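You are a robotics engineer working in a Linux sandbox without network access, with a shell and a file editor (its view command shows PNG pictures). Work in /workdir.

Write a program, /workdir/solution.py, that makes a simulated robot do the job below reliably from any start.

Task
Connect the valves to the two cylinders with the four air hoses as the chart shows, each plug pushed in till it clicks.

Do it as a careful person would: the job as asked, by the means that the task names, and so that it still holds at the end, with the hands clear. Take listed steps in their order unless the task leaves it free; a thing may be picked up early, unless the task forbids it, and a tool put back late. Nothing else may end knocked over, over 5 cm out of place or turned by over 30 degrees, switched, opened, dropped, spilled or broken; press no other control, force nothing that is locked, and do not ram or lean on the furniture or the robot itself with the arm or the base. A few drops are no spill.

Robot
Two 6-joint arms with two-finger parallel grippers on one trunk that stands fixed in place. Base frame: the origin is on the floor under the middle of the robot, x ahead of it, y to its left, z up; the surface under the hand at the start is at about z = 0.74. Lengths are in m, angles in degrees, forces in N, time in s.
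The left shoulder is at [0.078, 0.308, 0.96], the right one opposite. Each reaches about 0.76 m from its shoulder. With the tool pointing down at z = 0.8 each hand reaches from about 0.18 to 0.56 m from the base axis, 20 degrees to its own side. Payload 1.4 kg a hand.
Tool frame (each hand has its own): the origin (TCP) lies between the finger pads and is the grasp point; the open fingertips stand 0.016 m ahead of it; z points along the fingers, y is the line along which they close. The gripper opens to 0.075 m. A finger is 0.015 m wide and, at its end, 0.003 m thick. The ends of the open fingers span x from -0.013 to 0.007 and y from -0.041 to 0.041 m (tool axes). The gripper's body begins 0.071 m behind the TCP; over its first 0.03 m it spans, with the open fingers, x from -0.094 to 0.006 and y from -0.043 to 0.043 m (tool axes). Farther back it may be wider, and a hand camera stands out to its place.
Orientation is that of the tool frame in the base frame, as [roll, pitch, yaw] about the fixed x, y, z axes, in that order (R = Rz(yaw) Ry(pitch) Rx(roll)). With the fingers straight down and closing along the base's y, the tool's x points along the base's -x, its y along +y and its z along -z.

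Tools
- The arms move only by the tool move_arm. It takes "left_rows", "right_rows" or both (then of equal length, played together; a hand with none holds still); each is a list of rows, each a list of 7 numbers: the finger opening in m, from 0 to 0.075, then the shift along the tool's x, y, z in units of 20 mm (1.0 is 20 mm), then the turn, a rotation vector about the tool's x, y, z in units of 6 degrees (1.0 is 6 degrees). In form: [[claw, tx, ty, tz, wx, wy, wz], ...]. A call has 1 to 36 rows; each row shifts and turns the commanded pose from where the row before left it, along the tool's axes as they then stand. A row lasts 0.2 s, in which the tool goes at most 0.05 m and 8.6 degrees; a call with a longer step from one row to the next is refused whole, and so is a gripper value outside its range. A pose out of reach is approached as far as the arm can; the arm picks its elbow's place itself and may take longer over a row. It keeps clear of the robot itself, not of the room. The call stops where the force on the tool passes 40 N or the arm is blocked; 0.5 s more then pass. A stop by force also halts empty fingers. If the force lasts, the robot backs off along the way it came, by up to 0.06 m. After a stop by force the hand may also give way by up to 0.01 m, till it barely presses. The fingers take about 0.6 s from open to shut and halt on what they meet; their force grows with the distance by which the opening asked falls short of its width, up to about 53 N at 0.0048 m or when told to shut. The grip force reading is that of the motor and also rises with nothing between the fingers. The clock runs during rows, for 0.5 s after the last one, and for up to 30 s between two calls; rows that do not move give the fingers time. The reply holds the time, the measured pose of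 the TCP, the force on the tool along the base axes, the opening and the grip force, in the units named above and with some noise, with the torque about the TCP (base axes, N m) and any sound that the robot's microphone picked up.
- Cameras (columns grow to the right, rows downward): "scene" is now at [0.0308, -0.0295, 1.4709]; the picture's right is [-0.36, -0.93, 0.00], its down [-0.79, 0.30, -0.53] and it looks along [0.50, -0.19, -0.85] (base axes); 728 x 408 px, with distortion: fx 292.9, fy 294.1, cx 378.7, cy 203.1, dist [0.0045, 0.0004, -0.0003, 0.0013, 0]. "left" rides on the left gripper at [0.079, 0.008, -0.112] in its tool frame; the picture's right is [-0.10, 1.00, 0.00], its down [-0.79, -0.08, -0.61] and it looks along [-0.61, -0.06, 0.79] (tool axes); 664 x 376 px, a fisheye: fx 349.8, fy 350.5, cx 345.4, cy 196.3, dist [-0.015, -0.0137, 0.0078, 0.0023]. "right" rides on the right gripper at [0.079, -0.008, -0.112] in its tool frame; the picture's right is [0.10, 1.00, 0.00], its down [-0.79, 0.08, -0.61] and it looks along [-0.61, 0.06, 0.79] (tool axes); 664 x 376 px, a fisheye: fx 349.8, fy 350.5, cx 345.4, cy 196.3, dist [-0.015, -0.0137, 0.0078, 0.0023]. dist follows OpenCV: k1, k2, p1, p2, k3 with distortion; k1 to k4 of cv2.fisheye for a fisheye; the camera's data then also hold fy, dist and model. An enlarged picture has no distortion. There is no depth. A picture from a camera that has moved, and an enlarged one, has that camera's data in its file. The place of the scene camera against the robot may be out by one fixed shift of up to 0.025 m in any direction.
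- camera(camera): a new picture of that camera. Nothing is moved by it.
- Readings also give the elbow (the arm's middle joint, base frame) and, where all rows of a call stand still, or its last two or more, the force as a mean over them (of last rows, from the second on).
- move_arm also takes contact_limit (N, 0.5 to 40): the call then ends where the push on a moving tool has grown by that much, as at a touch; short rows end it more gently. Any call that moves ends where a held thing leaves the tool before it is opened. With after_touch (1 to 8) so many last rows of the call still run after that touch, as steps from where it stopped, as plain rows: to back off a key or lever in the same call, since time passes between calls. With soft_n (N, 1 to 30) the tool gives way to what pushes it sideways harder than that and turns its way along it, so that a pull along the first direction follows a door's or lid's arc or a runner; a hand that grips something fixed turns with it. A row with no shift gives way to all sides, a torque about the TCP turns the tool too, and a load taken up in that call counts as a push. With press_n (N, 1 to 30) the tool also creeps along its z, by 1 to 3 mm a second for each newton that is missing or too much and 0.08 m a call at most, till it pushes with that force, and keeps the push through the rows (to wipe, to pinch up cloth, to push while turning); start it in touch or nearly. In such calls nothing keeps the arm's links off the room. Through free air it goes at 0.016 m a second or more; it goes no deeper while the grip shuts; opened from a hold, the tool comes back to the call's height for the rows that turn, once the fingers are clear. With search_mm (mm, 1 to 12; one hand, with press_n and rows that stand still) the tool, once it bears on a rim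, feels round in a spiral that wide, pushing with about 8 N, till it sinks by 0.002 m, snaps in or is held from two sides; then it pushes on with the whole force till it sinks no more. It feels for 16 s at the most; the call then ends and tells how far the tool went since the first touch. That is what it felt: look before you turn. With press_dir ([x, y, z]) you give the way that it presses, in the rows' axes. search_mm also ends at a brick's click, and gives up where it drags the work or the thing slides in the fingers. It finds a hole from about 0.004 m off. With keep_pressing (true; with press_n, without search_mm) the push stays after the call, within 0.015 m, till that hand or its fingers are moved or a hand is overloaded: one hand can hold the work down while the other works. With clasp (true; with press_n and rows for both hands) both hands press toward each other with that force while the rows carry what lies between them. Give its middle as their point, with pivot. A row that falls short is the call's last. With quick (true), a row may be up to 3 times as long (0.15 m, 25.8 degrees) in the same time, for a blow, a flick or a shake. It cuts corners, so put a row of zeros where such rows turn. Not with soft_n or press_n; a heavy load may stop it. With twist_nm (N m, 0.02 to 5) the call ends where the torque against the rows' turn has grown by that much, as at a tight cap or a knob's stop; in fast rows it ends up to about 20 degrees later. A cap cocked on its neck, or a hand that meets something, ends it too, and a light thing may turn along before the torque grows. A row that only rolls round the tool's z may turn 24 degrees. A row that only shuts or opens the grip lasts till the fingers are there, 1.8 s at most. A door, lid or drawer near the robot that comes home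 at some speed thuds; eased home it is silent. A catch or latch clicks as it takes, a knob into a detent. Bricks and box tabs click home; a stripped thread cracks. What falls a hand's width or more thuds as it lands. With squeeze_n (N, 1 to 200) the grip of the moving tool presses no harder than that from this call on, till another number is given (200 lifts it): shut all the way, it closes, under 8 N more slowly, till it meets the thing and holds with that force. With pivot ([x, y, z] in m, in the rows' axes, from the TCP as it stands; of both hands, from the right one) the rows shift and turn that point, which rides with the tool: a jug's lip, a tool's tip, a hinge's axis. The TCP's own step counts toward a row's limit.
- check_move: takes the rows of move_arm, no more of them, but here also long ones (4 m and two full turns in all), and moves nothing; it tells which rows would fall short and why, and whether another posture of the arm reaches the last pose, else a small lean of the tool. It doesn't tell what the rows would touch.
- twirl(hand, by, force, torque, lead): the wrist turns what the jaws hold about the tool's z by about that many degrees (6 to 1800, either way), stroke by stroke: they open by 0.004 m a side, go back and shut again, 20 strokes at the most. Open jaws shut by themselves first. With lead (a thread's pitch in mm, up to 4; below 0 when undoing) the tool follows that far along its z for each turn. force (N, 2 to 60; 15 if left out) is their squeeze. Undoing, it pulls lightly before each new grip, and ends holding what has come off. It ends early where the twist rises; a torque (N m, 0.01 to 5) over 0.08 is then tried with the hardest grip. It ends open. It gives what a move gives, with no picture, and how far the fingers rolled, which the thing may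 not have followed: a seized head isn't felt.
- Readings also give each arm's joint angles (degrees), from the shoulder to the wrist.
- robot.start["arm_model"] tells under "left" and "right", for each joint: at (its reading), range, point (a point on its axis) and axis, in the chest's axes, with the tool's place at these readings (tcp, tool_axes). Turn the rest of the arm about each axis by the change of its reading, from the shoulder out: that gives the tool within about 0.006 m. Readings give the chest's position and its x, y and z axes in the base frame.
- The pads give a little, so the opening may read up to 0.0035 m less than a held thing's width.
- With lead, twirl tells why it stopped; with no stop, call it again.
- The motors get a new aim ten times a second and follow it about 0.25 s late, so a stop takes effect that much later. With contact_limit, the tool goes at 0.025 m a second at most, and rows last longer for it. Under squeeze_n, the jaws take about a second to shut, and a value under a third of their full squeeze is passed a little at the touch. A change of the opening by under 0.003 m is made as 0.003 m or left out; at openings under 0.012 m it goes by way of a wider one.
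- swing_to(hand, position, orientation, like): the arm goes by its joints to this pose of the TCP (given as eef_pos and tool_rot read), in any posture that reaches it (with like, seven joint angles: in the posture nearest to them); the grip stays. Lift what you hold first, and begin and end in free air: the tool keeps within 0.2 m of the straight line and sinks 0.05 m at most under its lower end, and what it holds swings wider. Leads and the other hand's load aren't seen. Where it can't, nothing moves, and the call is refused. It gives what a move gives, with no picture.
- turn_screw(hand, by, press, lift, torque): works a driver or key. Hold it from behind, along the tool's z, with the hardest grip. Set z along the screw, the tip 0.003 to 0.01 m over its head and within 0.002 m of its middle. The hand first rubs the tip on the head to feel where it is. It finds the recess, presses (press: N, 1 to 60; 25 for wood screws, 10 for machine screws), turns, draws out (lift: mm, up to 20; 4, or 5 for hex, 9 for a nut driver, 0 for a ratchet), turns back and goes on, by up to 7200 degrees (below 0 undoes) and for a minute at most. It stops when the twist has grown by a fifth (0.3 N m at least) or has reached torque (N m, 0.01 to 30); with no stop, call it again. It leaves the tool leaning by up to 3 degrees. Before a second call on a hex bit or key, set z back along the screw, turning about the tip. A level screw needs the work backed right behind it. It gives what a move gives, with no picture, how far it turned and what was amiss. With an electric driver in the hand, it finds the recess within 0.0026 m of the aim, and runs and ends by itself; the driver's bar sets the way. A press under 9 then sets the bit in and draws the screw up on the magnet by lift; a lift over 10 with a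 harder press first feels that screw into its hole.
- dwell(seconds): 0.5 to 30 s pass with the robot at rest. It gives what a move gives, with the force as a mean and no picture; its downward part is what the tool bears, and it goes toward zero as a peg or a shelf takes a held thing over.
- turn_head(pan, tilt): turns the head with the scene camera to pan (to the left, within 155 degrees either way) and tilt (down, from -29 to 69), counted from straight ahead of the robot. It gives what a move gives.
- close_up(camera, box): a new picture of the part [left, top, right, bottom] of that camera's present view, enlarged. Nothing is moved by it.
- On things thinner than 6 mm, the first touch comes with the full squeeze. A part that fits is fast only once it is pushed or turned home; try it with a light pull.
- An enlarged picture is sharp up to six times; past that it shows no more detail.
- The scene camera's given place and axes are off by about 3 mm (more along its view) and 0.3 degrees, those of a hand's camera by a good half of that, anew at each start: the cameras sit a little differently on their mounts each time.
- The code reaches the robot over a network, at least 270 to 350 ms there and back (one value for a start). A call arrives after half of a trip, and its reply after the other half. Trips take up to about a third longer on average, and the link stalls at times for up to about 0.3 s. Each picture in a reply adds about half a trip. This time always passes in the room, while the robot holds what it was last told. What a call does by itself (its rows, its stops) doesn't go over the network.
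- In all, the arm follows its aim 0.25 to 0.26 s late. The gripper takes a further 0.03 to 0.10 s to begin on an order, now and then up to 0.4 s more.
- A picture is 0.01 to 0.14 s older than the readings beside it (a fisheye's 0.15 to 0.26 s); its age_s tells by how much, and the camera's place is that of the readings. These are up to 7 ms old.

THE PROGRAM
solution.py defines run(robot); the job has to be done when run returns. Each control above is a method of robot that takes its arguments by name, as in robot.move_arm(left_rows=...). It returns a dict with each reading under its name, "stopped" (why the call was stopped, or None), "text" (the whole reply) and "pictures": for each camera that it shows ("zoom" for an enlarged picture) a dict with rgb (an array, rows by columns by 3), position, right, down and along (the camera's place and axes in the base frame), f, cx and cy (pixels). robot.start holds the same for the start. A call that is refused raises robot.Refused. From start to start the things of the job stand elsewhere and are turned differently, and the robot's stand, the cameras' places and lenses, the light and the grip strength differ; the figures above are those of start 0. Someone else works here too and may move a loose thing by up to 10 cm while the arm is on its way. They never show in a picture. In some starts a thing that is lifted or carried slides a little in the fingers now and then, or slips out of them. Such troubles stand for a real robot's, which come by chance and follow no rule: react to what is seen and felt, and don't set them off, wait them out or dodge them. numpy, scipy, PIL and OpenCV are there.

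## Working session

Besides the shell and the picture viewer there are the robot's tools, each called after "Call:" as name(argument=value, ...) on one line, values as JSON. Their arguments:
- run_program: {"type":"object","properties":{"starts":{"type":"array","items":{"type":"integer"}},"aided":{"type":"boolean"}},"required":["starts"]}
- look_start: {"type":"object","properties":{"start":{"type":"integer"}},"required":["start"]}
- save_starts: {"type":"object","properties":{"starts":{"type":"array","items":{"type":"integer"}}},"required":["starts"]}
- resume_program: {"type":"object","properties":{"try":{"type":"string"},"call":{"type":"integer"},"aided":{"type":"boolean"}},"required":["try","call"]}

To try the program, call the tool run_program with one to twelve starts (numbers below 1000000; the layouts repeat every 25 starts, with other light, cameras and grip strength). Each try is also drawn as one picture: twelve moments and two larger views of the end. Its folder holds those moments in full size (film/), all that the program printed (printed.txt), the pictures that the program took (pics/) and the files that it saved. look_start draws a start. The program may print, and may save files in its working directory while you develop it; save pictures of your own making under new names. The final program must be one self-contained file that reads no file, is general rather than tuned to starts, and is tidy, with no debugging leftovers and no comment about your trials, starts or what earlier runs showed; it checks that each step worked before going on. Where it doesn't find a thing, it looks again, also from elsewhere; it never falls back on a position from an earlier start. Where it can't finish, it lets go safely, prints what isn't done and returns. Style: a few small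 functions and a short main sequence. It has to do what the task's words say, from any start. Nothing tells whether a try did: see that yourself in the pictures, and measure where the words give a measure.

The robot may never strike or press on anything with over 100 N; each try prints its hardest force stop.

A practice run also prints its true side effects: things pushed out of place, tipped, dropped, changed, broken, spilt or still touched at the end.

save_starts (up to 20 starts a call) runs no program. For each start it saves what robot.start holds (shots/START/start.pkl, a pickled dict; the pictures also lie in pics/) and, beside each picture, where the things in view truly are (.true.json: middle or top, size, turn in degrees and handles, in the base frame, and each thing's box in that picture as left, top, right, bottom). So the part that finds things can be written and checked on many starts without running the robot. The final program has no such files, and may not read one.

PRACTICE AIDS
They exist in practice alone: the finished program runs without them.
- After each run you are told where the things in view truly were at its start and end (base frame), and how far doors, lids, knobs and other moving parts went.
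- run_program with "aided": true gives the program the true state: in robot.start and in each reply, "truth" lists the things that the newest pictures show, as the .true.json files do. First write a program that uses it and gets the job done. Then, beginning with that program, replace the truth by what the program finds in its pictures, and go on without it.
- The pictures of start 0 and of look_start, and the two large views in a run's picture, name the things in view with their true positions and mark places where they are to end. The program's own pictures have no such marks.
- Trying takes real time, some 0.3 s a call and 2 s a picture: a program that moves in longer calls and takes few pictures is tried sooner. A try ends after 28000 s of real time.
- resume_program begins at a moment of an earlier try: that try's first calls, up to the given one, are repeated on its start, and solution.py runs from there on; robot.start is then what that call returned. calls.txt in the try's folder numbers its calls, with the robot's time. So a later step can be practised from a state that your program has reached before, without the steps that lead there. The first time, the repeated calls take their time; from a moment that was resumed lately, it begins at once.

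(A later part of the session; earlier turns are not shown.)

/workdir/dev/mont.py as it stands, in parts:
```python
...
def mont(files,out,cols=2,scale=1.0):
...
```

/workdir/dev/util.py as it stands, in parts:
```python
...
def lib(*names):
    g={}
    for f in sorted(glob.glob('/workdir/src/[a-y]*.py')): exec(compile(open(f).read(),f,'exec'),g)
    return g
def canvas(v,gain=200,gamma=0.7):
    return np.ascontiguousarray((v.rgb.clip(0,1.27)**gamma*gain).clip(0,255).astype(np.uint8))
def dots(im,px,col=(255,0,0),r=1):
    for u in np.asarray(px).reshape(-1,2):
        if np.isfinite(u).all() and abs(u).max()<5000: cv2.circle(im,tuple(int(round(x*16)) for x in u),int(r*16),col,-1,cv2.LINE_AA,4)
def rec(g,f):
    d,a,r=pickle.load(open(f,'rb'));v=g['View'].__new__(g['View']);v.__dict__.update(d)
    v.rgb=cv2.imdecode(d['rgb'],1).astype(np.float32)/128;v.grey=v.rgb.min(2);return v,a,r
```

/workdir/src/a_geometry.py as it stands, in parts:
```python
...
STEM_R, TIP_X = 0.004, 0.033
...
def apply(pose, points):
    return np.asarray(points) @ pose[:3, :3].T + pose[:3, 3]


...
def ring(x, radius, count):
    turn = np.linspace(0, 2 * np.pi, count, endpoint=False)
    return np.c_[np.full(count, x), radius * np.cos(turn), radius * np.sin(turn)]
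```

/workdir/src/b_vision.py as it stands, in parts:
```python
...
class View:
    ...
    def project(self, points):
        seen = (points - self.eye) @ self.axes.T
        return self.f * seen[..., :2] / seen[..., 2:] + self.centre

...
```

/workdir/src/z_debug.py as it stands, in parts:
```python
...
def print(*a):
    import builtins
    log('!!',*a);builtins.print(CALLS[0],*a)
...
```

```bash
cd /workdir && awk '$1>=254 && $1<=326' runs/029_start5/log.txt | cut -c1-200; ls runs/029_start5 | head -80; ls runs/029_start5/pics | grep png | sed -n '1,400p' | tr '\n' ' '
```

```text
254   gap 0.0145 [0.6 0.7 1.3]
256   port 3 [ 4.3 -4.2  1.1] [-0.4  0.9 -0.4] 310
257   held [1.6 0.9 2.1] [-0.2  0.9 -0. ] 88 0.0145
258     creep -0.021 [-17.3   8.7   5. ] [ 0.6 -1.7  1.6] [0. 0. 0.]
259     creep -0.017 [-14.8   7.    3.7] [ 0.6 -0.9  1.2] [ 2.4 -4.   0.7]
260     creep -0.014 [-13.8   5.6   2. ] [ 0.3 -0.5  0.8] [ 4.  -7.2  1.5]
261     creep -0.011 [-10.7   4.6   2. ] [ 0.6 -0.2  0.7] [ 4.4 -9.8  2.1]
262   port 3 [ 4.8 -4.2  1.9] [-0.5  1.1 -0.4] 310
263   held [-0.8  1.   3.2] [-0.2  1.8 -0. ] 89 0.0145
263   port 3 [ 5.  -4.2  1.9] [-0.5  1.1 -0.4] 52
264     creep -0.008 [-10.4   3.5  -0.1] [0.4 0.4 0.5] [  4.9 -11.8   2.8]
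265     creep -0.005 [-7.1  3.2  0.3] [0.4 0.4 0.5] [  3.9 -13.4   3.4]
266     creep -0.002 [-4.6  2.4 -1.1] [0.  0.5 0.4] [  3.2 -14.8   4.1]
267   touch [ 2.   2.7 -2.6] [ 0.8  1.2 -0.1] [-5.3  0.6  1.3]
268   13 N [ 2.1  2.5 -2.9] [ 1.3  2.8 -0.6] [-4.5  0.3  1.7] False
270   draw out [34.6  2.1 -6.9] [-1.8  2.7 -0.4] [0.1 1.3 0.7]
271     creep -0.021 [-16.6   4.1  -1.8] [ 0.8 -1.1  0.3] [0. 0. 0.]
272     creep -0.017 [-15.6   3.1  -0.3] [ 0.5 -0.7  0.4] [ 1.3 -1.7 -2.2]
273     creep -0.014 [-13.3   3.2   2.8] [ 0.4 -0.6  0.6] [ 1.7 -3.  -2.8]
274     creep -0.011 [-11.1   2.3   2.6] [-0.  -0.3  0.5] [ 2.5 -4.4 -2. ]
275   port 3 [ 4.7 -3.8  2. ] [-0.5  1.  -0.4] 322
276   held [0.1 1.2 3.6] [0.  1.7 0. ] 85 0.0145
276   port 3 [ 5.1 -3.8  1.9] [-0.5  1.1 -0.3] 62
277     creep -0.008 [-9.1  2.1  1.2] [ 0.3 -0.1  0.2] [ 3.  -5.6 -0.9]
278     creep -0.005 [-6.   2.4  0.8] [0.2 0.4 0.3] [ 2.7 -6.5 -0.1]
279     creep -0.002 [-3.5  2.5 -0.2] [0.  0.3 0.6] [ 2.6 -7.6  0.6]
280   touch [ 2.7  3.1 -0.8] [0.5 1.2 0. ] [-6.  -1.2  0.4]
281   13 N [ 2.9  3.5 -1.5] [ 1.3  2.5 -0.6] [-1.4  3.1  0.6] False
283   draw out [36.9  2.8 -6.3] [-1.9  3.1 -0.2] [1.1 2.5 0.3]
284     creep -0.021 [-15.8   3.3  -2.3] [ 0.7 -1.   0.2] [0. 0. 0.]
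285     creep -0.017 [-15.5   2.8  -1.5] [ 0.6 -0.7  0.3] [ 1.5 -1.3 -2.5]
286     creep -0.014 [-13.    1.9   1.3] [ 0.  -0.6  0.6] [ 1.7 -2.5 -3.8]
287     creep -0.011 [-10.5   2.7   3.5] [-0.  -0.6  0.7] [ 2.3 -3.4 -3.6]
288   port 3 [ 4.7 -3.6  1.7] [-0.5  1.  -0.3] 317
289   held [2.3 1.4 2.4] [-0.4  0.6 -0. ] 82 0.0145
289   port 3 [ 5.1 -3.6  1.7] [-0.5  1.1 -0.3] 61
290     creep -0.008 [-8.   2.3  1.6] [ 0.2 -0.1  0.1] [ 3.2 -4.7 -2.4]
291     creep -0.005 [-6.   2.4  1.3] [0.1 0.1 0.3] [ 3.5 -5.8 -1.7]
292     creep -0.002 [-4.2  2.1  0.3] [0.3 0.4 0.2] [ 3.4 -6.9 -0.9]
293   touch [ 4.7  3.6 -1.7] [0.5 1.  0.4] [-0.7  3.1  0.7]
294   13 N [ 4.8  3.8 -3.3] [ 1.   2.3 -0.2] [-3.9  1.1  0.5] False
296   draw out [35.3  2.2 -5.4] [-2.   3.2  0.1] [-0.4 -0.4  1.9]
296   lay [-150.   -10.     8.7] [40.  0.  0.] 0.024
298   set down [-0.8 -0.2  1.9]
299 !! The yellow hose: the plug didn't click into port 3.
302 pick yellow left [-133.    -1.     8.7] [50.  0.  0.] fwd for 3
304   loose [-134.8   -4.     5.8] [47.7 -1.2  0. ] 135
306   loose [-136.5   -5.2    7.3] [47.8 -0.2  0. ] 124
309   down [-2.1 -3.4  3.5] [-1.2 -2.3  1.6] 0 [ 1.4 -0.2  0.8]
310   gap 0.0145 [0.2 0.  1.6]
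312   port 3 [-0.2 -6.   4.8] [-1.8 -2.3 -1.6] 381
313   held [-5.9  0.4  2.8] [ 0.1  3.2 -0. ] 120 0.0145
314     creep -0.021 [-18.9   3.4  -4.9] [-0.1  0.2  1.5] [0. 0. 0.]
315     creep -0.017 [-18.1   4.5  -5.4] [-0.3  0.1  1.3] [-0.2 -1.5 -2.6]
316     creep -0.014 [-16.6   1.5  -3.2] [-0.4  0.3  0.6] [-2.  -3.7 -4.8]
317     creep -0.011 [-13.    2.6  -0.6] [-0.2  0.3  0.8] [-3.8 -4.5 -5.5]
318   port 3 [-0.3 -4.5  5. ] [-1.7 -2.5 -1.5] 352
319   held [-7.1  0.7  2.9] [0.3 3.5 0. ] 122 0.0145
319   port 3 [-0.1 -4.5  5. ] [-1.7 -2.5 -1.5] 77
320     creep -0.008 [-10.7   2.3  -1.8] [-0.1  0.7  0.6] [-4.8 -5.8 -5.2]
321     creep -0.005 [-8.3  2.3 -1.2] [0.1 0.5 0.4] [-6.3 -6.9 -5.2]
322     creep -0.002 [-6.   3.6 -2.3] [0.  0.7 0.6] [-7.9 -8.  -4.8]
323   touch [ 1.4  5.3 -5. ] [-0.3  2.   1.3] [-3.9 -0.1  1.4]
324   13 N [ 1.6  5.7 -6.2] [-0.7  3.7  1.5] [-6.6  3.9  0.9] False
326   draw out [27.7  4.6 -4. ] [ 1.8  1.8 -1.3] [0.3 1.6 1.8]
calls.txt
film
film.png
log.txt
pics
printed.txt
rec_0008_find_port.pkl
rec_0011_find_port.pkl
rec_0018_find_loose_plug.pkl
rec_0020_find_loose_plug.pkl
rec_0032_find_loose_plug.pkl
rec_0034_find_loose_plug.pkl
rec_0046_find_loose_plug.pkl
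rec_0048_find_loose_plug.pkl
rec_0055_find_port.pkl
rec_0056_find_held_plug.pkl
rec_0062_find_held_plug.pkl
rec_0078_find_loose_plug.pkl
rec_0080_find_loose_plug.pkl
rec_0086_find_port.pkl
rec_0087_find_held_plug.pkl
rec_0093_find_held_plug.pkl
rec_0110_find_loose_plug.pkl
rec_0112_find_loose_plug.pkl
rec_0124_find_loose_plug.pkl
rec_0126_find_loose_plug.pkl
rec_0133_find_port.pkl
rec_0134_find_held_plug.pkl
rec_0140_find_held_plug.pkl
rec_0155_find_loose_plug.pkl
rec_0157_find_loose_plug.pkl
rec_0163_find_port.pkl
rec_0164_find_held_plug.pkl
rec_0170_find_held_plug.pkl
rec_0188_find_loose_plug.pkl
rec_0190_find_loose_plug.pkl
rec_0202_find_loose_plug.pkl
rec_0204_find_loose_plug.pkl
rec_0216_find_loose_plug.pkl
rec_0218_find_loose_plug.pkl
rec_0225_find_port.pkl
rec_0226_find_held_plug.pkl
rec_0232_find_held_plug.pkl
rec_0248_find_loose_plug.pkl
rec_0250_find_loose_plug.pkl
rec_0256_find_port.pkl
rec_0257_find_held_plug.pkl
rec_0263_find_held_plug.pkl
rec_0276_find_held_plug.pkl
rec_0289_find_held_plug.pkl
rec_0304_find_loose_plug.pkl
rec_0306_find_loose_plug.pkl
rec_0312_find_port.pkl
rec_0313_find_held_plug.pkl
rec_0319_find_held_plug.pkl
rec_0332_find_held_plug.pkl
rec_0345_find_held_plug.pkl
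rec_0367_find_loose_plug.pkl
rec_0369_find_loose_plug.pkl
rec_0375_find_port.pkl
rec_0376_find_held_plug.pkl
rec_0382_find_held_plug.pkl
rec_0395_find_held_plug.pkl
rec_0408_find_held_plug.pkl
rec_0434_find_loose_plug.pkl
rec_0436_find_loose_plug.pkl
rec_0448_find_loose_plug.pkl
rec_0450_find_loose_plug.pkl
rec_0457_find_port.pkl
rec_0458_find_held_plug.pkl
rec_0464_find_held_plug.pkl
rec_0477_find_held_plug.pkl
rec_0492_find_held_plug.pkl
rec_0507_find_loose_plug.pkl
rec_0509_find_loose_plug.pkl
rec_0516_find_port.pkl
rec_0517_find_held_plug.pkl
rec_0523_find_held_plug.pkl
rec_0538_find_loose_plug.pkl
rec_0540_find_loose_plug.pkl
000_left.png 000_right.png 000_scene.png 005_scene.png 006_zoom.png 007_zoom.png 010_zoom.png 014_zoom.png 018_zoom.png 019_zoom.png 020_zoom.png 021_zoom.png 024_zoom.png 026_zoom.png 038_zoom.png 039_zoom.png 042_zoom.png 044_zoom.png 056_zoom.png 057_zoom.png 060_zoom.png 062_zoom.png 071_zoom.png 072_zoom.png 078_zoom.png 079_zoom.png 095_zoom.png 096_zoom.png 098_zoom.png 101_zoom.png 108_zoom.png 109_zoom.png 114_zoom.png 115_zoom.png 129_zoom.png 130_zoom.png 131_zoom.png 133_zoom.png 135_zoom.png 137_zoom.png 148_zoom.png 149_zoom.png 152_zoom.png 154_zoom.png 162_zoom.png 163_zoom.png 168_zoom.png 169_zoom.png 182_zoom.png 183_zoom.png 186_zoom.png 188_zoom.png 194_zoom.png 195_zoom.png 201_zoom.png 202_zoom.png 216_zoom.png 217_zoom.png 218_zoom.png 219_zoom.png 221_zoom.png 223_zoom.png 234_zoom.png 235_zoom.png 237_zoom.png 239_zoom.png 249_zoom.png 250_zoom.png 252_zoom.png 255_zoom.png 262_zoom.png 263_zoom.png 269_zoom.png 270_zoom.png 284_zoom.png 285_zoom.png 287_zoom.png 289_zoom.png 295_zoom.png 296_zoom.png 302_zoom.png 303_zoom.png 309_zoom.png 315_zoom.png 316_zoom.png 323_zoom.png 329_zoom.png 330_zoom.png 336_zoom.png 343_zoom.png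 344_zoom.png 346_zoom.png 348_zoom.png 354_zoom.png 355_zoom.png 361_zoom.png 362_zoom.png 368_zoom.png 374_zoom.png 375_zoom.png 381_zoom.png 388_zoom.png 389_zoom.png 395_zoom.png 401_zoom.png 402_zoom.png 409_zoom.png 410_zoom.png 412_zoom.png 414_zoom.png 420_zoom.png 421_zoom.png 426_zoom.png 427_zoom.png 434_zoom.png 440_zoom.png 441_zoom.png 447_zoom.png 453_zoom.png 454_zoom.png 461_zoom.png 467_zoom.png 468_zoom.png 477_zoom.png 478_zoom.png 479_zoom.png 480_zoom.png 482_zoom.png 484_zoom.png 493_zoom.png 494_zoom.png 497_zoom.png 499_zoom.png 506_zoom.png 507_zoom.png 512_zoom.png 513_zoom.png 519_zoom.png 525_zoom.png 526_zoom.png 535_zoom.png 541_zoom.png 542_zoom.png 548_zoom.png 554_zoom.png 555_zoom.png 558_zoom.png 560_zoom.png 567_zoom.png 568_zoom.png 573_zoom.png 574_zoom.png 587_zoom.png 588_zoom.png 590_zoom.png 592_zoom.png 598_zoom.png 599_zoom.png 604_zoom.png 605_zoom.png 611_zoom.png 617_zoom.png 618_zoom.png 625_zoom.png 631_zoom.png 632_zoom.png 640_zoom.png 646_zoom.png 647_zoom.png 649_zoom.png 651_zoom.png 657_zoom.png 658_zoom.png 664_zoom.png 665_zoom.png 667_zoom.png 669_zoom.png 675_zoom.png 676_zoom.png 682_zoom.png 683_zoom.png 684_zoom.png 685_zoom.png 
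```

```bash
cd /workdir && awk '$1>=463' runs/029_start5/log.txt | cut -c1-200 | head -190
```

```text
463   port 1 [ 0.8 -3.1  3.7] [-2.  -2.9 -1. ] 429
464   held [1.1 0.7 3.4] [ 0.2 -0.7  0. ] 106 0.0145
464   port 1 [ 0.7 -3.1  3.8] [-2.  -2.9 -1. ] 78
465     creep -0.008 [-8.2  0.4 -1.2] [-0.   0.   0.5] [ 6.3 -5.4 -3.4]
466     creep -0.005 [-7.1  1.2 -0.6] [ 0.   0.6 -0. ] [ 6.  -5.6 -4. ]
467     creep -0.002 [-3.7 -0.6 -0.5] [-0.1  0.2 -0.2] [ 5.1 -6.2 -3.6]
468   touch [ 0.5 -0.4 -3.6] [-0.3  2.   0.1] [-2.8  0.2  1.7]
469   13 N [ 0.7 -0.2 -5.9] [-0.9  3.9  0.4] [-4.  -0.5  1.7] False
471   draw out [37.2  6.4 -1.7] [ 1.7  3.6 -1. ] [ 1.6 -0.8  0.5]
472     creep -0.021 [-12.4   4.8  -3.2] [-0.4 -1.3  0.8] [0. 0. 0.]
473     creep -0.017 [-13.6   3.7  -2.8] [-0.3 -0.9  0.8] [ 2.8 -2.5 -3.8]
474     creep -0.014 [-12.3   2.9  -0.7] [ 0.  -0.6  0.6] [ 3.6 -4.4 -6.1]
475     creep -0.011 [-8.8  1.2  2.5] [-0.1 -0.6  0.2] [ 4.  -5.8 -7. ]
476   port 1 [ 1.4 -2.4  4.2] [-1.9 -3.  -1. ] 404
477   held [ 1.4 -0.1  3.7] [ 0.3 -0.9  0. ] 110 0.0145
477   port 1 [ 1.3 -2.6  4.2] [-1.9 -2.9 -1. ] 70
478     creep -0.008 [-8.  -0.4  1.8] [ 0.1 -0.3 -0.4] [ 5.4 -6.4 -6.5]
479     creep -0.005 [-5.9 -0.4  1.1] [ 0.1 -0.3 -0.3] [ 5.7 -6.2 -5.8]
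480     creep -0.002 [-3.2 -0.7  0.1] [-0.1  0.6  0.2] [ 5.5 -5.9 -5.2]
481   touch [ 2.6  0.3 -0.7] [0.  1.4 0.4] [-2.5  1.7  0.5]
482   13 N [ 8.   0.8 -0.7] [-0.2  2.3  0.2] [-1.9  0.3  3.9] False
483      >> ['stopped in row 13 (left hand): the arm was blocked; the commanded pose is now the measured one'] [-1.5, -2.1, -3.0] [-0.1, 0.1, -0.1]
484   push 27 [7.4 0.2 0.7] [0.4 2.1 0.4] [-3.2  1.9  2.7] False
486   draw out [37.1  5.  -5. ] [ 1.2  3.3 -1.5] [ 0.9 -0.1 -0.2]
487     creep -0.021 [-11.4   2.6  -0.4] [ 0.6 -2.   1. ] [0. 0. 0.]
488     creep -0.017 [-13.2   2.3  -0.5] [ 0.1 -1.2  0.7] [ 3.7 -0.9 -3. ]
489     creep -0.014 [-12.1   1.4   1.4] [ 0.1 -0.8  0.5] [ 5.1 -2.  -4.4]
490     creep -0.011 [-8.2 -1.2  3. ] [ 0.1 -0.7 -0. ] [ 6.1 -2.5 -4.4]
491   port 1 [ 1.2 -2.5  3.9] [-1.9 -3.  -1. ] 421
492   held [1.5 0.7 3.2] [0.1 1.5 0. ] 110 0.0145
492   port 1 [ 1.1 -2.4  3.9] [-1.9 -2.9 -0.9] 68
493     creep -0.008 [-7.7 -1.4 -0.5] [-0.3  0.1 -0.3] [ 7.8 -1.9 -3.8]
494     creep -0.005 [-6.4  0.6 -0.9] [-0.3  0.  -0.3] [ 7.9 -1.4 -4.1]
495     creep -0.002 [-2.7  1.   0.7] [-0.   0.3  0.2] [ 7.1 -1.8 -4.1]
496   touch [ 0.9  1.4 -1.8] [-0.1  1.5  0.5] [-2.4 -1.1  1.9]
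497   13 N [ 2.3  1.8 -1.8] [-0.8  3.   0.6] [-4.2 -0.7  5.4] False
499   draw out [35.4  6.3 -4.9] [ 1.3  3.4 -1.2] [ 1.8 -0.1  0.1]
499   lay [-135.    50.     8.7] [-10.   0.   0.] 0.021
501      >> ["stopped in row 1 (left hand): the force on the tool changed by as much as was asked; the commanded pose now lies on the row's line, as far along as the tool got"] [-0.8, -0.9, 0.8] [-0.4
501   set down [-0.8 -0.9  0.8]
502 !! The blue hose: the plug didn't click into port 1.
505 pick blue left [-107.3   60.3    8.7] [-20.   0.   0.] fwd for 1
507   loose [-103.8   54.7    8.8] [-23.8  -4.6   0. ] 159
509   loose [-105.8   54.9   10.2] [-23.8  -4.   -0. ] 127
512   down [ 0.3 -0.5  0.1] [-0.2  0.3 -0.4] 0 [-0.3  0.   0.3]
513   gap 0.0145 [0.4 0.2 1.1]
516   port 1 [ 1.6 -3.6  4.2] [-1.9 -2.6 -1.2] 483
517   held [-2.6  0.9  2. ] [-0.   0.4  0. ] 96 0.0145
518     creep -0.021 [-20.   -4.3   0.8] [0.1 0.1 0.1] [0. 0. 0.]
519     creep -0.017 [-16.6  -2.4  -1.1] [ 0.   0.1 -0.2] [0.6 2.2 0.2]
520     creep -0.014 [-13.5  -0.7   0.3] [-0.  -0.  -0.2] [ 0.6  3.4 -0.4]
521     creep -0.011 [-11.3  -0.   -0.1] [ 0.1  0.1 -0.2] [ 0.9  3.7 -0.3]
522   port 1 [ 1.  -1.9  4.1] [-1.9 -2.7 -0.9] 375
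523   held [-3.   0.6  2.1] [-0.   0.3 -0. ] 99 0.0145
523   port 1 [ 1.1 -2.   4. ] [-1.9 -2.6 -0.9] 64
524     creep -0.008 [-9.  -1.1 -0.4] [-0.1  0.1 -0.1] [ 0.7  3.7 -0.3]
525     creep -0.005 [-6.3  0.1 -1.3] [-0.2  0.1 -0.1] [ 0.2  4.2 -0.3]
526     creep -0.002 [-4.8  0.4 -0.8] [-0.1  0.5  0.4] [-0.6  4.1 -0.6]
527   touch [ 1.   1.4 -1.7] [-0.2  1.8  0.4] [-3.4 -0.7  0.9]
528   13 N [ 9.1  1.4 -0.7] [-0.4  1.9 -0. ] [-6.   0.3  2.4] False
529      >> ['heard: snap'] [-0.4, -0.5, 0.1] [0.3, 0.5, 0.6]
529   push 24 [14.   1.1 -0.7] [-0.1  1.1 -0.2] [-0.4 -0.5  0.1] True
530   pull [11.9 -2.2 -1.1] [-0.4  0.6 -0.4] [ 3.  -1.   2.1]
536 pick blue left [-185.4  322.1    8.7] [70.  0.  0.] fwd for A
538   loose [-180.7  333.     6.4] [65.4 -6.5 -0. ] 140
540   loose [-182.6  333.     7.8] [65.6 -5.9  0. ] 143
543   down [-0.9 -0.5  0.4] [-0.1 -0.2 -0.3] 0.1 [-0.6 -0.2  1. ]
544   gap 0.0145 [0.2 0.6 0. ]
546   port A [4.9 2.4 4.3] [-2.6 -3.   0.6] 268
547   held [ 0.5 -0.  -2.2] [-1.2  6.2  0. ] 74 0.0145
548     creep -0.021 [-20.5   1.   -0.5] [0.6 0.3 0.5] [0. 0. 0.]
549     creep -0.017 [-18.8   0.7  -1.1] [0.1 0.2 0.2] [ 0.2 -0.1 -0.3]
550     creep -0.014 [-16.9  -0.1  -0.4] [-0.   0.1  0.3] [-0.8 -0.5 -0.2]
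551     creep -0.011 [-10.6   0.5   0.7] [-0.1 -0.1  0.3] [-2.1 -0.4  0.4]
552   port A [5.6 3.2 4.8] [-2.6 -3.3  1. ] 204
553   held [ 1.5 -0.1 -2.6] [-1.4  6.  -0. ] 71 0.0145
553   port A [5.4 2.8 4.9] [-2.7 -3.2  1. ] 52
554     creep -0.008 [-8.8 -0.8  0. ] [-0.2 -0.1 -0.1] [-1.7 -0.7  0.6]
555     creep -0.005 [-3.9  0.5 -0.3] [-0.  -0.1 -0. ] [-2.1 -0.4  0.8]
556     creep -0.002 [-2.2  0.  -0.3] [-0.1  0.  -0.1] [-1.7 -0.7  0.3]
557   touch [ 4.2 -1.2 -2.7] [-0.1  1.2 -0.3] [-1.   0.2  0.1]
558   13 N [ 4.4 -0.8 -7.1] [ 0.3  3.1 -0.1] [-1.3  0.5 -0.1] False
560   draw out [ 52.8  -2.5 -13.1] [-0.4  7.2 -0.2] [ 2.1  0.3 -0.6]
561     creep -0.021 [-24.   -0.4  -2.5] [0.3 0.8 0.2] [0. 0. 0.]
562     creep -0.017 [-17.1   1.1   1.2] [ 0.4 -0.1  0.4] [-1.7  0.3 -0.1]
563     creep -0.014 [-14.9  -0.3   1. ] [ 0.1 -0.1 -0. ] [-1.4 -0.   0.4]
564     creep -0.011 [-10.9   0.7   0.5] [ 0.1 -0.2 -0. ] [-1.6  0.1  1.1]
565   port A [6.2 3.8 4.4] [-2.7 -3.4  0.9] 210
566   held [ 1.6 -0.2 -2.9] [-1.6  6.  -0.1] 72 0.0145
566   port A [6.  3.5 4.5] [-2.7 -3.4  1. ] 44
567     creep -0.008 [-7.9  0.5 -0.3] [-0.2  0.   0.1] [-1.5 -0.2  1.2]
568     creep -0.005 [-4.4  0.1  0.1] [-0.3 -0.1  0.1] [-1.5 -0.5  1.1]
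569     creep -0.002 [-2.2 -0.5  0.4] [0.1 0.  0.1] [-1.2 -0.7  0.9]
570   touch [ 3.6 -0.5 -2. ] [ 0.2  1.2 -0. ] [-1.6 -0.4 -0.9]
571   13 N [ 4.3 -1.2 -5.8] [ 0.2  2.9 -0.3] [-2.6  0.2  0. ] False
573   draw out [ 53.9  -3.  -14.5] [-0.6  7.5 -0.3] [-2.  0.  0.]
574     creep -0.021 [-23.6  -1.2  -2.7] [0.5 0.6 0.4] [0. 0. 0.]
575     creep -0.017 [-18.1  -0.3   0.3] [0.2 0.1 0.5] [-1.7  0.8 -0.3]
576     creep -0.014 [-14.6   0.3   0.9] [0.2 0.1 0.2] [-2.   1.1  0.2]
577     creep -0.011 [-10.7  -0.4   0.8] [-0.2 -0.3 -0.2] [-2.   1.   0.7]
578   port A [5.  4.7 4.7] [-2.5 -3.6  1. ] 212
579   held [ 1.3  0.8 -2.9] [-1.6  5.9 -0. ] 72 0.0145
579   port A [5.  4.8 4.9] [-2.5 -3.5  1. ] 45
580     creep -0.008 [-7.5  0.3  0.9] [-0.  -0.1 -0.1] [-1.7  1.1  0.9]
581     creep -0.005 [-5.4  1.4  0.8] [ 0.1 -0.1 -0.1] [-1.3  1.   1.2]
582     creep -0.002 [-2.3  0.5  0.4] [-0.  -0.1 -0.1] [-1.2  0.3  1.6]
583   touch [ 4.3 -0.1 -3.8] [ 0.   0.9 -0.2] [-1.9  0.4 -0.8]
584   13 N [11.5 -1.4 -8.2] [-0.2  1.6  0.2] [-0.3  0.  -0.6] False
585      >> ['stopped in row 13 (left hand): the arm was blocked; the commanded pose is now the measured one'] [-3.2, -0.9, -1.3] [-0.3, 0.2, -0.5]
586   push 30 [10.1 -1.1 -6.6] [-0.3  1.4 -0.3] [-7.8  0.   5.9] False
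588   draw out [27.6 -2.2 -3.1] [-0.2  0.8  0.2] [ 2.2 -0.3 -0.8]
588   lay [-120.   345.     8.7] [40.  0.  0.] 0.168
590   set down [-1.7  0.3  0.2]
591 !! The blue hose: the plug didn't click into port A.
594 pick blue left [-71.7 334.    8.7] [40.  0.  0.] fwd for A
596   loose [-65.  346.8   8.7] [ 39.1 -11.5   0. ] 152
598   loose [-67.  347.    9.8] [ 39.2 -10.6   0. ] 151
601   down [-28.  -16.8   2.5] [ -4.  -11.3   7.3] 11.9 [ 1.5 -1.   4.9]
601 !! The blue hose: the fingers stand on something.
604 fetch blue left [-101.5  317.3    8.7] [49.9  0.   0. ] 0.04
607   down [-10.7 -11.9  -5. ] [-1.2 -5.9  6.6] 6.8 [0.3 0.  8.5]
608   gap 0.0 [0.7 0.5 1.4]
608 !! The blue hose: the fingers didn't close on the hose.
611 pick blue left [-100.4  341.9    8.7] [55.  0.  0.] fwd for A
613   loose [-94.  354.6   8. ] [ 49.6 -10.7   0. ] 149
615   loose [-96.4 355.5   9.8] [50.1 -9.9  0. ] 137
618   down [-5.  -6.5  2.4] [-3.2 -5.3  6. ] 0.4 [ 0.9 -0.6  3.5]
619   gap 0.0 [-0.8  0.9  2.4]
619 !! The blue hose: the fingers didn't close on the blue plug's body.
622 fetch blue left [-140.7  327.7    8.7] [66.2  0.   0. ] 0.04
625   down [ -9.5 -21.   -6.5] [-1.1 -3.2 10.2] 8.0 [ 0.6 -1.2  8.4]
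626   gap 0.0 [ 1.3 -1.  -0.1]
626 !! The blue hose: the fingers didn't close on the hose.
631 !! Not done: no hose in port A, 3.
```

```bash
cd /workdir/runs/029_start5 && ls table* && python3 ../../dev/mont.py 2 0.6 table_0246.jpg table_0302.jpg table_0432.jpg table_0536.jpg table_0594.jpg table_0631.jpg 2>&1 | tail -3; ls ../../dev/m.png dev/m.png; cat ../../dev/mont.py
```

```text
table_0014.jpg
table_0016.jpg
table_0030.jpg
table_0044.jpg
table_0076.jpg
table_0106.jpg
table_0108.jpg
table_0122.jpg
table_0153.jpg
table_0184.jpg
table_0186.jpg
table_0200.jpg
table_0214.jpg
table_0246.jpg
table_0302.jpg
table_0358.jpg
table_0365.jpg
table_0421.jpg
table_0430.jpg
table_0432.jpg
table_0446.jpg
table_0505.jpg
table_0536.jpg
table_0594.jpg
table_0604.jpg
table_0611.jpg
table_0622.jpg
table_0629.jpg
table_0631.jpg
../../dev/m.png
import sys
from PIL import Image, ImageDraw
def mont(files,out,cols=2,scale=1.0):
    ims=[Image.open(f).convert('RGB') if isinstance(f,str) else Image.fromarray(f) for f in files]
    ims=[i.resize((int(i.width*scale),int(i.height*scale)),Image.LANCZOS) if scale!=1 else i for i in ims]
    w=max(i.width for i in ims);h=max(i.height for i in ims)
    rows=(len(ims)+cols-1)//cols
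    M=Image.new('RGB',(w*cols,h*rows))
    for k,i in enumerate(ims):
        if isinstance(files[k],str): ImageDraw.Draw(i).text((2,2),'/'.join(files[k].split('/')[-3::2]),fill=(255,255,0))
        M.paste(i,((k%cols)*w,(k//cols)*h))
    M.save(out)
if __name__=='__main__':
    mont(sys.argv[3:],'/workdir/dev/m.png',int(sys.argv[1]),float(sys.argv[2]))ls: cannot access 'dev/m.png': No such file or directory
```

View /workdir/dev/m.png

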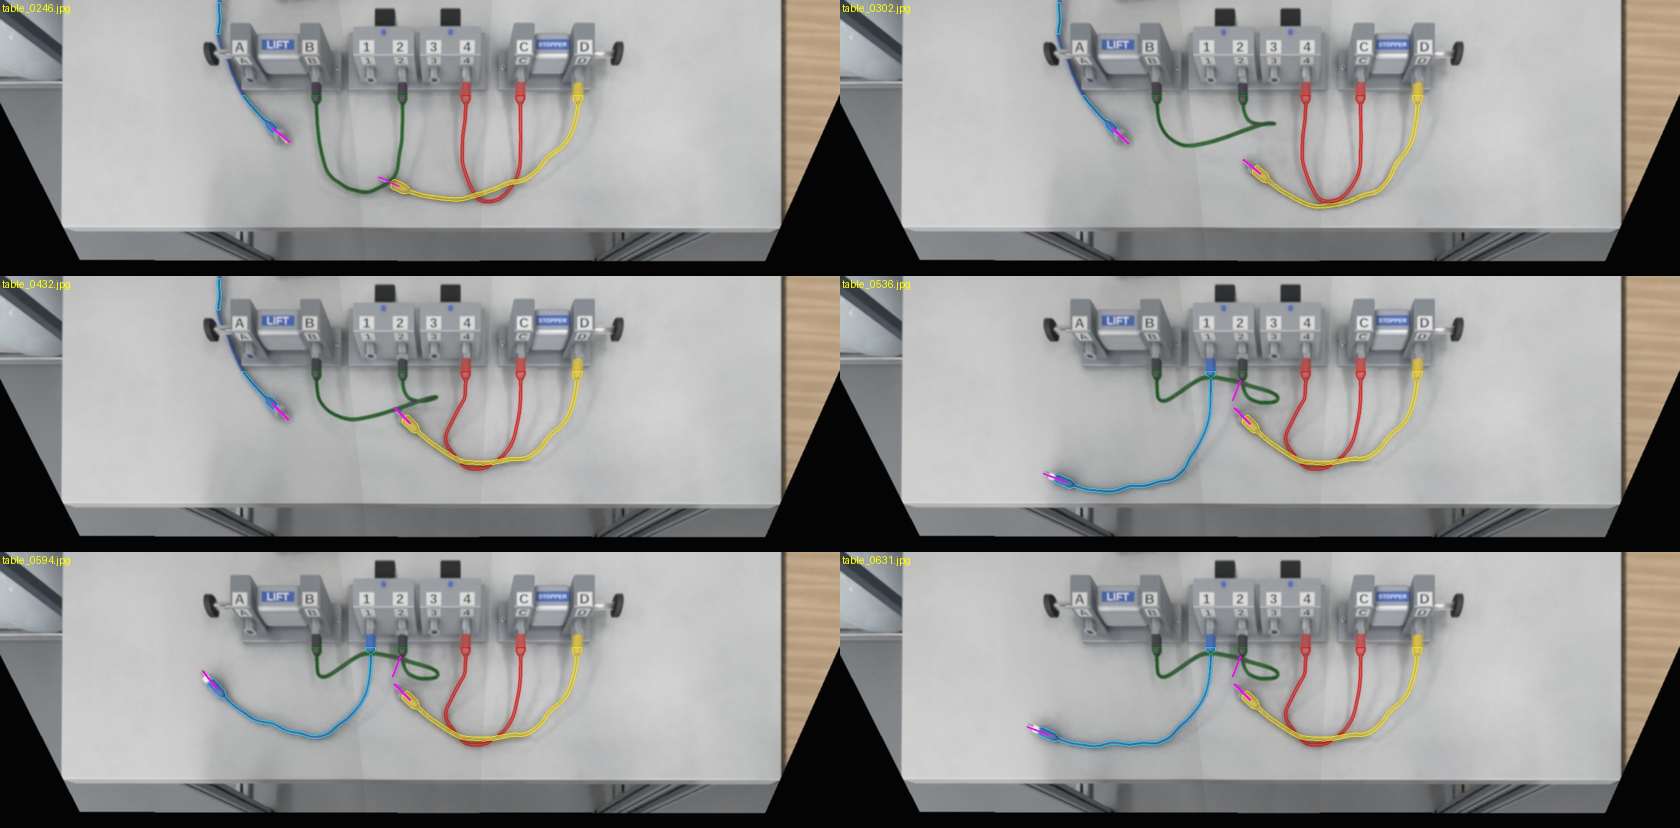

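```bash
cd /workdir/runs/029_start5/pics && python3 ../../../dev/mont.py 3 0.8 287_zoom.png 295_zoom.png 302_zoom.png 309_zoom.png 354_zoom.png 361_zoom.png 506_zoom.png 512_zoom.png 519_zoom.png 598_zoom.png 605_zoom.png 611_zoom.png
```

```text
(no output)
```

View /workdir/dev/m.png

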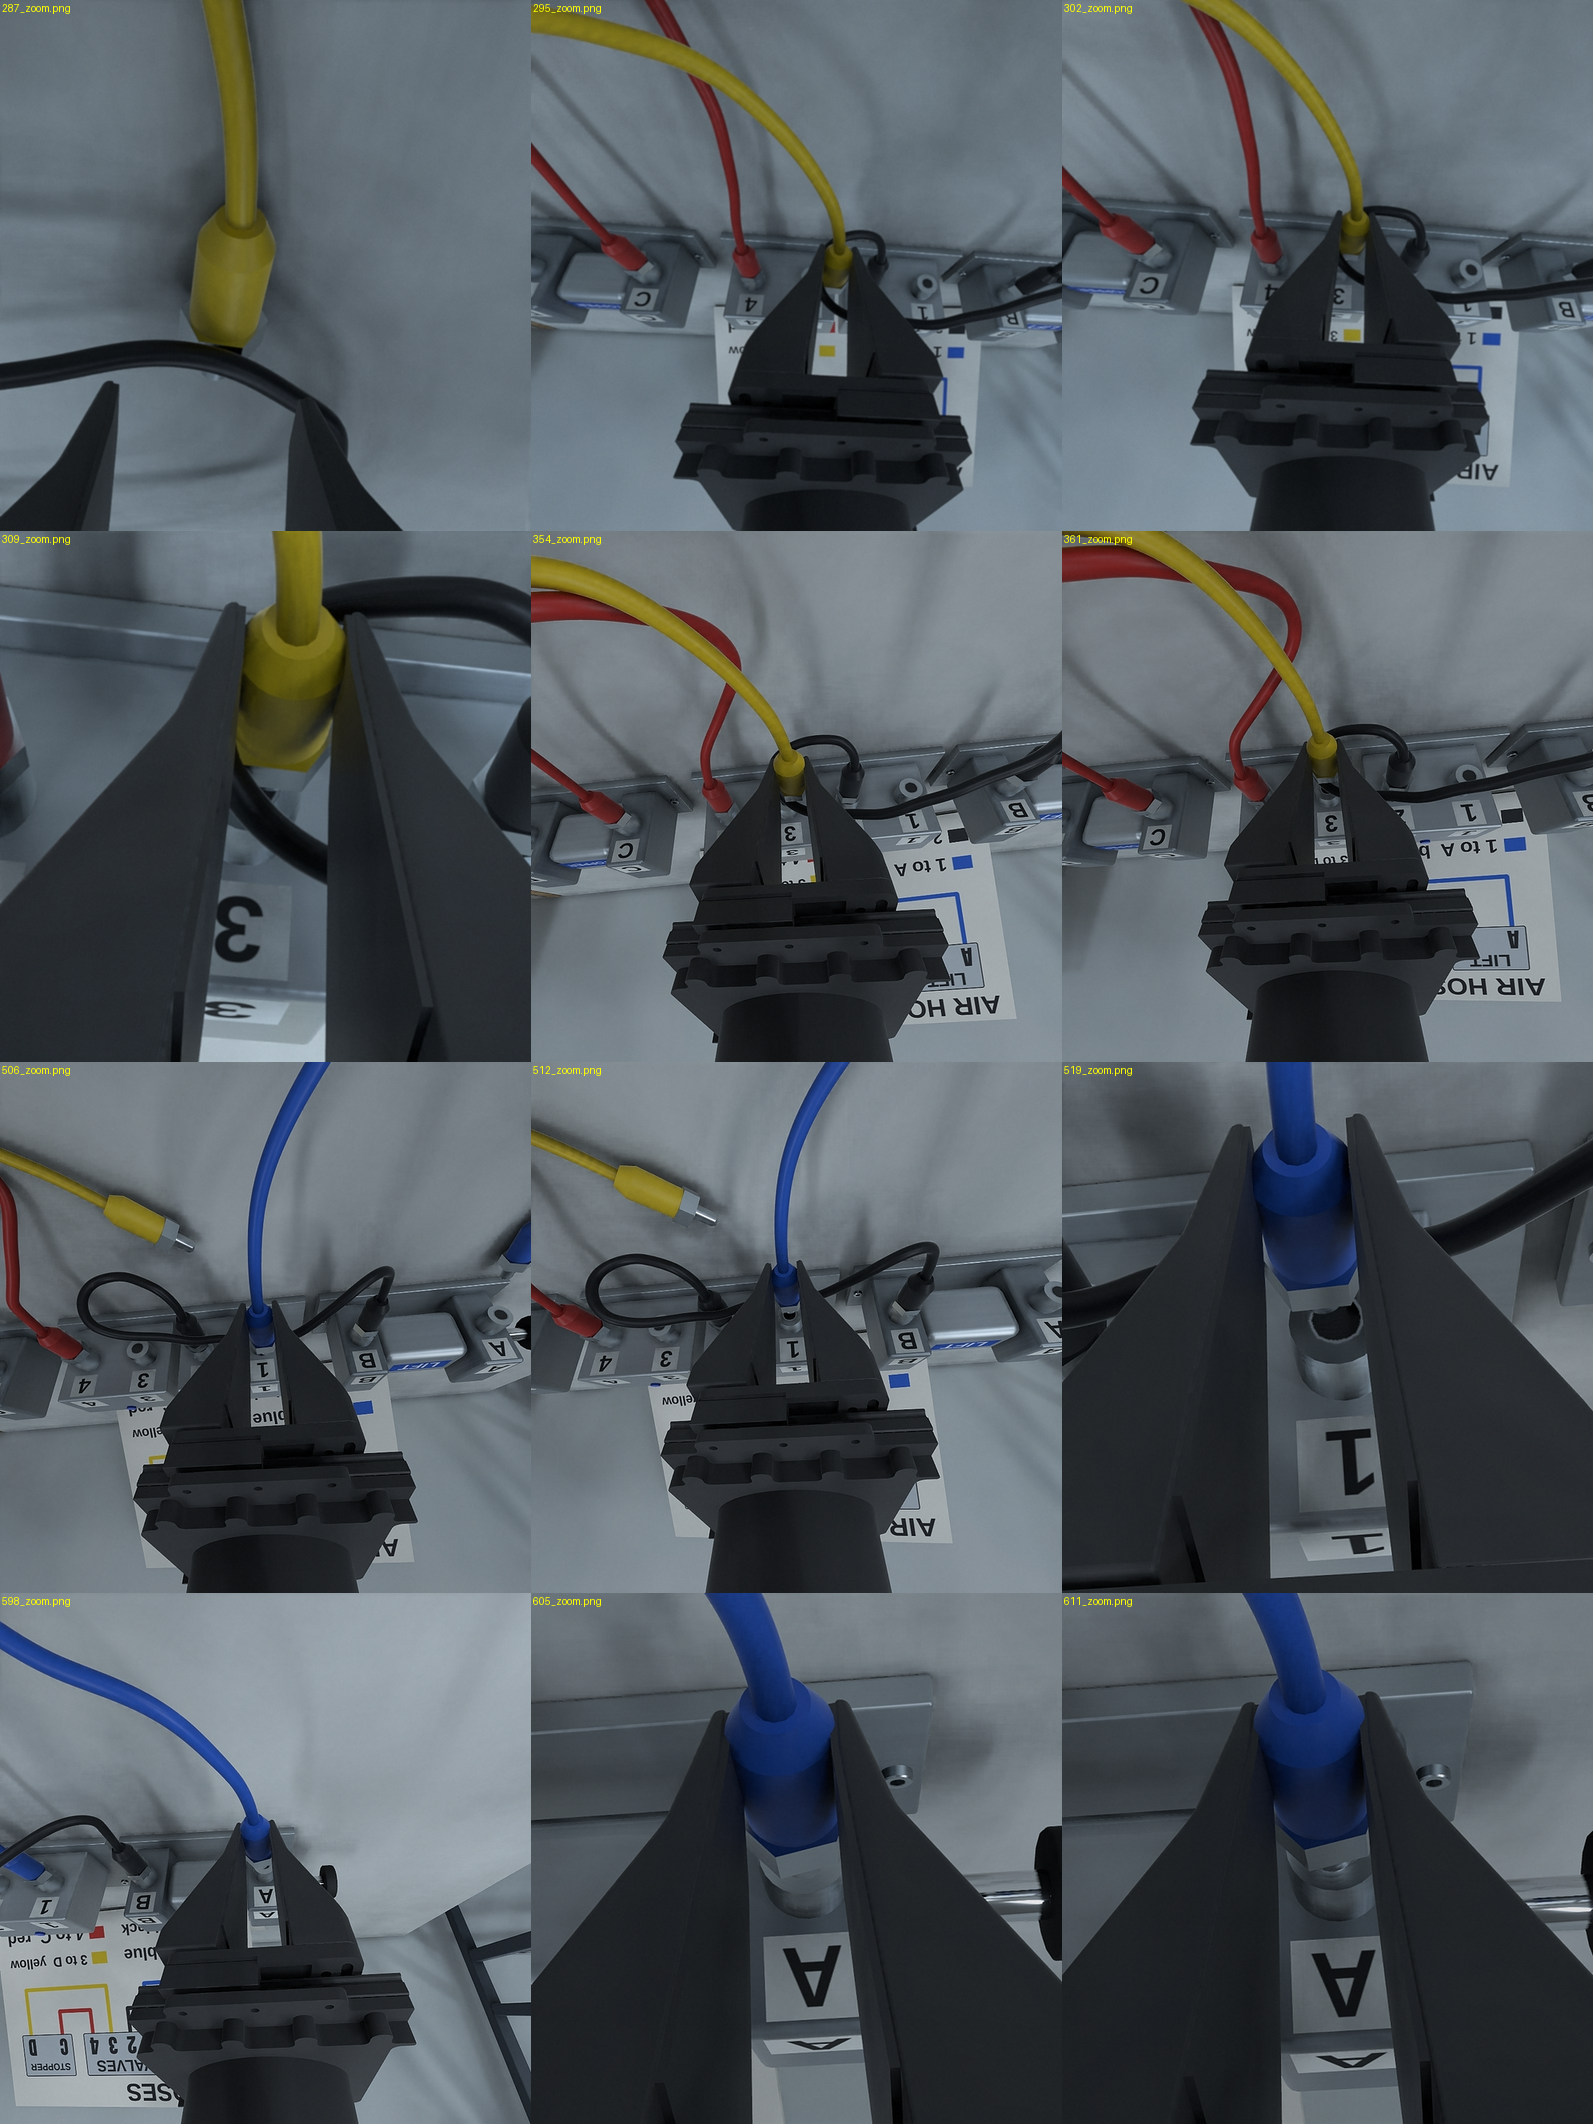

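```bash
cd /workdir && cat dev/util.py dev/t9.py; sed -n '595,630p' runs/029_start5/calls.txt | cut -c1-260
```

```text
import numpy as np, json, cv2, glob, sys, os, pickle
from PIL import Image
sys.path.insert(0,'/workdir/dev')
from mont import mont
np.set_printoptions(precision=4,suppress=True,linewidth=200)
def load(f):
    f=glob.glob(f)[0]
    p=json.load(open(f[:-4]+'.json'))
    for k in('position','right','down','along','dist'):
        if k in p:p[k]=np.array(p[k])
    p['rgb']=np.array(Image.open(f).convert('RGB'));return p
def ray(p,uv):
    uv=np.asarray(uv,float)
    x=(uv[...,0]-p['cx'])/p['f'];y=(uv[...,1]-p['cy'])/p.get('fy',p['f'])
    return x[...,None]*p['right']+y[...,None]*p['down']+p['along']
def onplane(p,uv,val,ax=2):
    d=ray(p,uv);return p['position']+d*((val-p['position'][ax])/d[...,ax])[...,None]
def lib(*names):
    g={}
    for f in sorted(glob.glob('/workdir/src/[a-y]*.py')): exec(compile(open(f).read(),f,'exec'),g)
    return g
def canvas(v,gain=200,gamma=0.7):
    return np.ascontiguousarray((v.rgb.clip(0,1.27)**gamma*gain).clip(0,255).astype(np.uint8))
def dots(im,px,col=(255,0,0),r=1):
    for u in np.asarray(px).reshape(-1,2):
        if np.isfinite(u).all() and abs(u).max()<5000: cv2.circle(im,tuple(int(round(x*16)) for x in u),int(r*16),col,-1,cv2.LINE_AA,4)
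def rec(g,f):
    d,a,r=pickle.load(open(f,'rb'));v=g['View'].__new__(g['View']);v.__dict__.update(d)
    v.rgb=cv2.imdecode(d['rgb'],1).astype(np.float32)/128;v.grey=v.rgb.min(2);return v,a,r
from util import *
import time
g=lib();globals().update(g)
fs=sys.argv[2:]
ims=[]
for f in fs:
    v,a,r0=rec(g,f);im=canvas(v,220,0.55);r=r0
    t=time.time()
    if sys.argv[1]=='new': r=g['find_held_plug'](v,*a)
    d=inv(r0[0])@r[0]
    print(f[5:25],a[0],round(r0[1]),round(r[1]),(d[:3,3]*1000).round(1),angles(d).round(1),'vs guess',((inv(a[1])@r[0]@TIP)[:3,3]*1000-[33,0,0]).round(1),round(time.time()-t,1))
    if sys.argv[1]!='raw':
        P=r[-1] if len(r)>2 else r[0]
        p,n=held_outline(v,P);dots(im,v.project(apply(P,p))[::2],(0,255,0),0.6)
        dots(im,v.project(apply(r[0],ring(TIP_X,STEM_R,16))),(255,0,255),0.8)
    c=v.project(apply(r[0],(0.003,0,0))).astype(int);x=np.clip(c[0]-110,0,im.shape[1]-220);y=np.clip(c[1]-190,0,im.shape[0]-350)
    im=np.ascontiguousarray(im[y:y+350,x:x+220]);cv2.putText(im,f[14:25]+f' {r[1]:.0f}',(2,12),0,0.45,(255,0,255))
    ims.append(im)
mont(ims,'dev/m.png',min(8,len(ims)))
595 1239.4 s move_arm
596 1239.8 s close_up
597 1241.9 s move_arm
598 1242.3 s close_up
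599 1243.9 s move_arm
600 1245.0 s move_arm
601 1246.9 s move_arm
602 1250.5 s move_arm
603 1251.0 s close_up
604 1251.6 s close_up
605 1256.7 s move_arm
606 1258.0 s move_arm
607 1259.9 s move_arm
608 1261.7 s move_arm
609 1265.2 s move_arm
610 1265.7 s close_up
611 1266.3 s close_up
612 1271.2 s move_arm
613 1271.7 s close_up
614 1273.8 s move_arm
615 1274.1 s close_up
616 1275.7 s move_arm
617 1276.8 s move_arm
618 1278.7 s move_arm
619 1280.8 s move_arm
620 1284.7 s move_arm
621 1285.0 s close_up
622 1285.9 s close_up
623 1291.0 s move_arm
624 1292.3 s move_arm
625 1294.2 s move_arm
626 1296.1 s move_arm
627 1300.2 s move_arm
628 1300.5 s close_up
629 1301.2 s close_up
630 1302.8 s close_up
```

View /workdir/runs/029_start5/film.png

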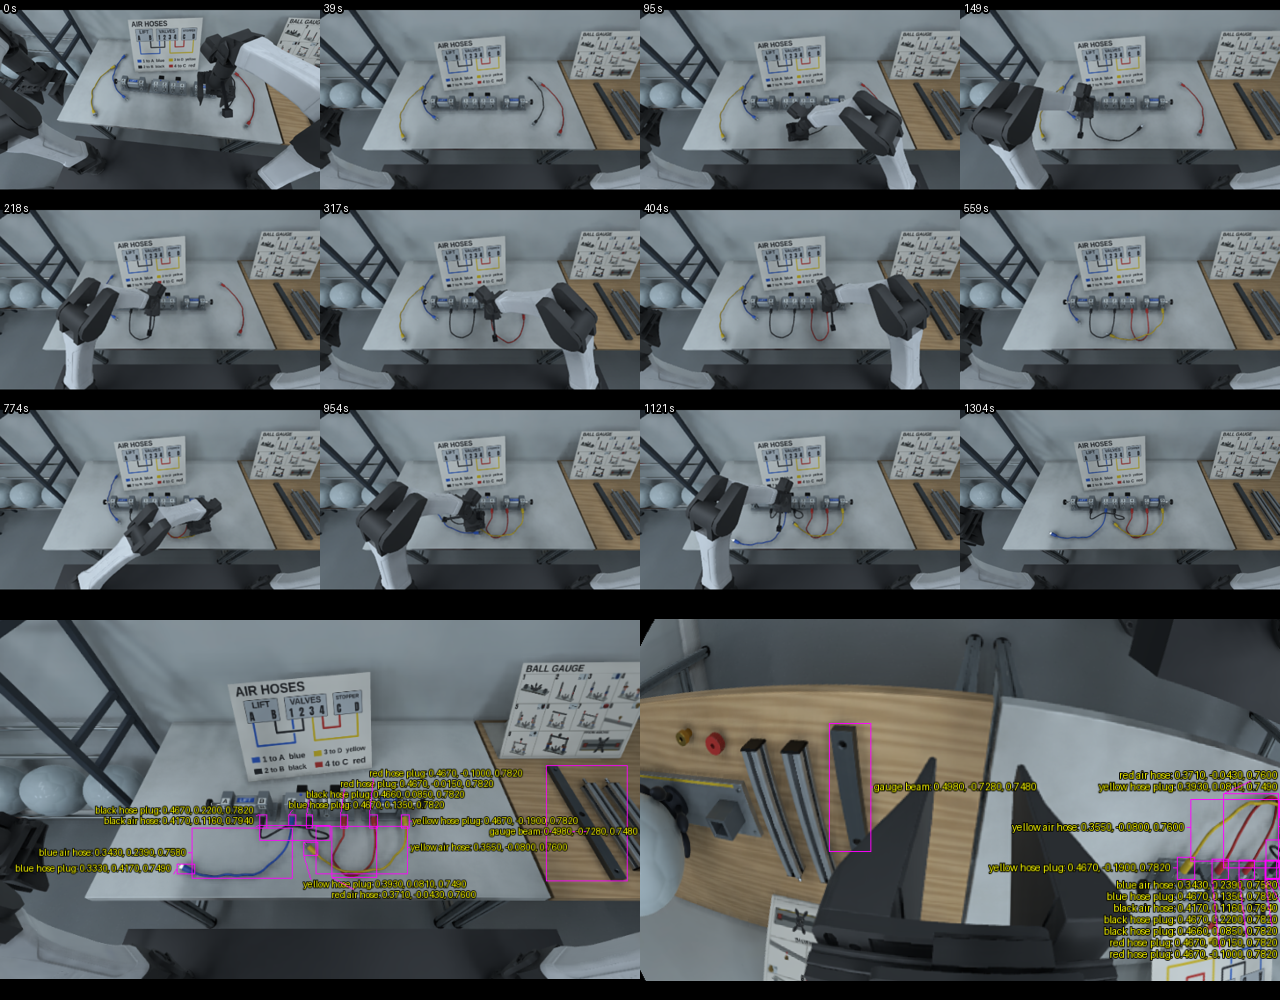

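```bash
cd /workdir && cat > dev/t15.py <<'E'
from util import *
g=lib();globals().update(g)
ims=[]
for f in sys.argv[1:]:
    v,a,r=rec(g,f);im=canvas(v,220,0.55)
    P=r[0]
    o=held_outline if 'held' in f else plug_outline
    p,n=o(v,P);dots(im,v.project(apply(P,p))[::2],(0,255,0),0.6)
    dots(im,v.project(apply(P,ring(TIP_X,STEM_R,16))),(255,0,255),0.8)
    cv2.putText(im,f[5:40]+f' {r[1]:.0f}',(2,12),0,0.45,(255,0,255))
    print(f,v.eye,v.axes[2],r[1])
    ims.append(im)
mont(ims,'dev/m.png',min(3,len(ims)),0.8)
E
R=runs/029_start5; python3 dev/t15.py $R/rec_0540* $R/rec_0596* $R/rec_0598* $R/rec_0615* $R/rec_0553* $R/rec_0579*
```

```text
runs/029_start5/rec_0540_find_loose_plug.pkl [-0.2441  0.211   0.0917] [ 0.4307  0.8195 -0.378 ] 143.39477852337959
runs/029_start5/rec_0596_find_loose_plug.pkl [-0.1589  0.2588  0.1235] [ 0.7654  0.5206 -0.3783] 152.36645487491623
runs/029_start5/rec_0598_find_loose_plug.pkl [-0.1552  0.268   0.088 ] [ 0.7935  0.5313 -0.2964] 150.8391001018183
runs/029_start5/rec_0615_find_loose_plug.pkl [-0.1669  0.255   0.0854] [ 0.6855  0.6611 -0.305 ] 136.80885454473741
runs/029_start5/rec_0553_find_held_plug.pkl [-0.1821  0.2815  0.1054] [ 0.9478 -0.079  -0.3089] 71.3206131265812
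runs/029_start5/rec_0579_find_held_plug.pkl [-0.1829  0.2821  0.1047] [ 0.9498 -0.0742 -0.3039] 72.42812796654309
```

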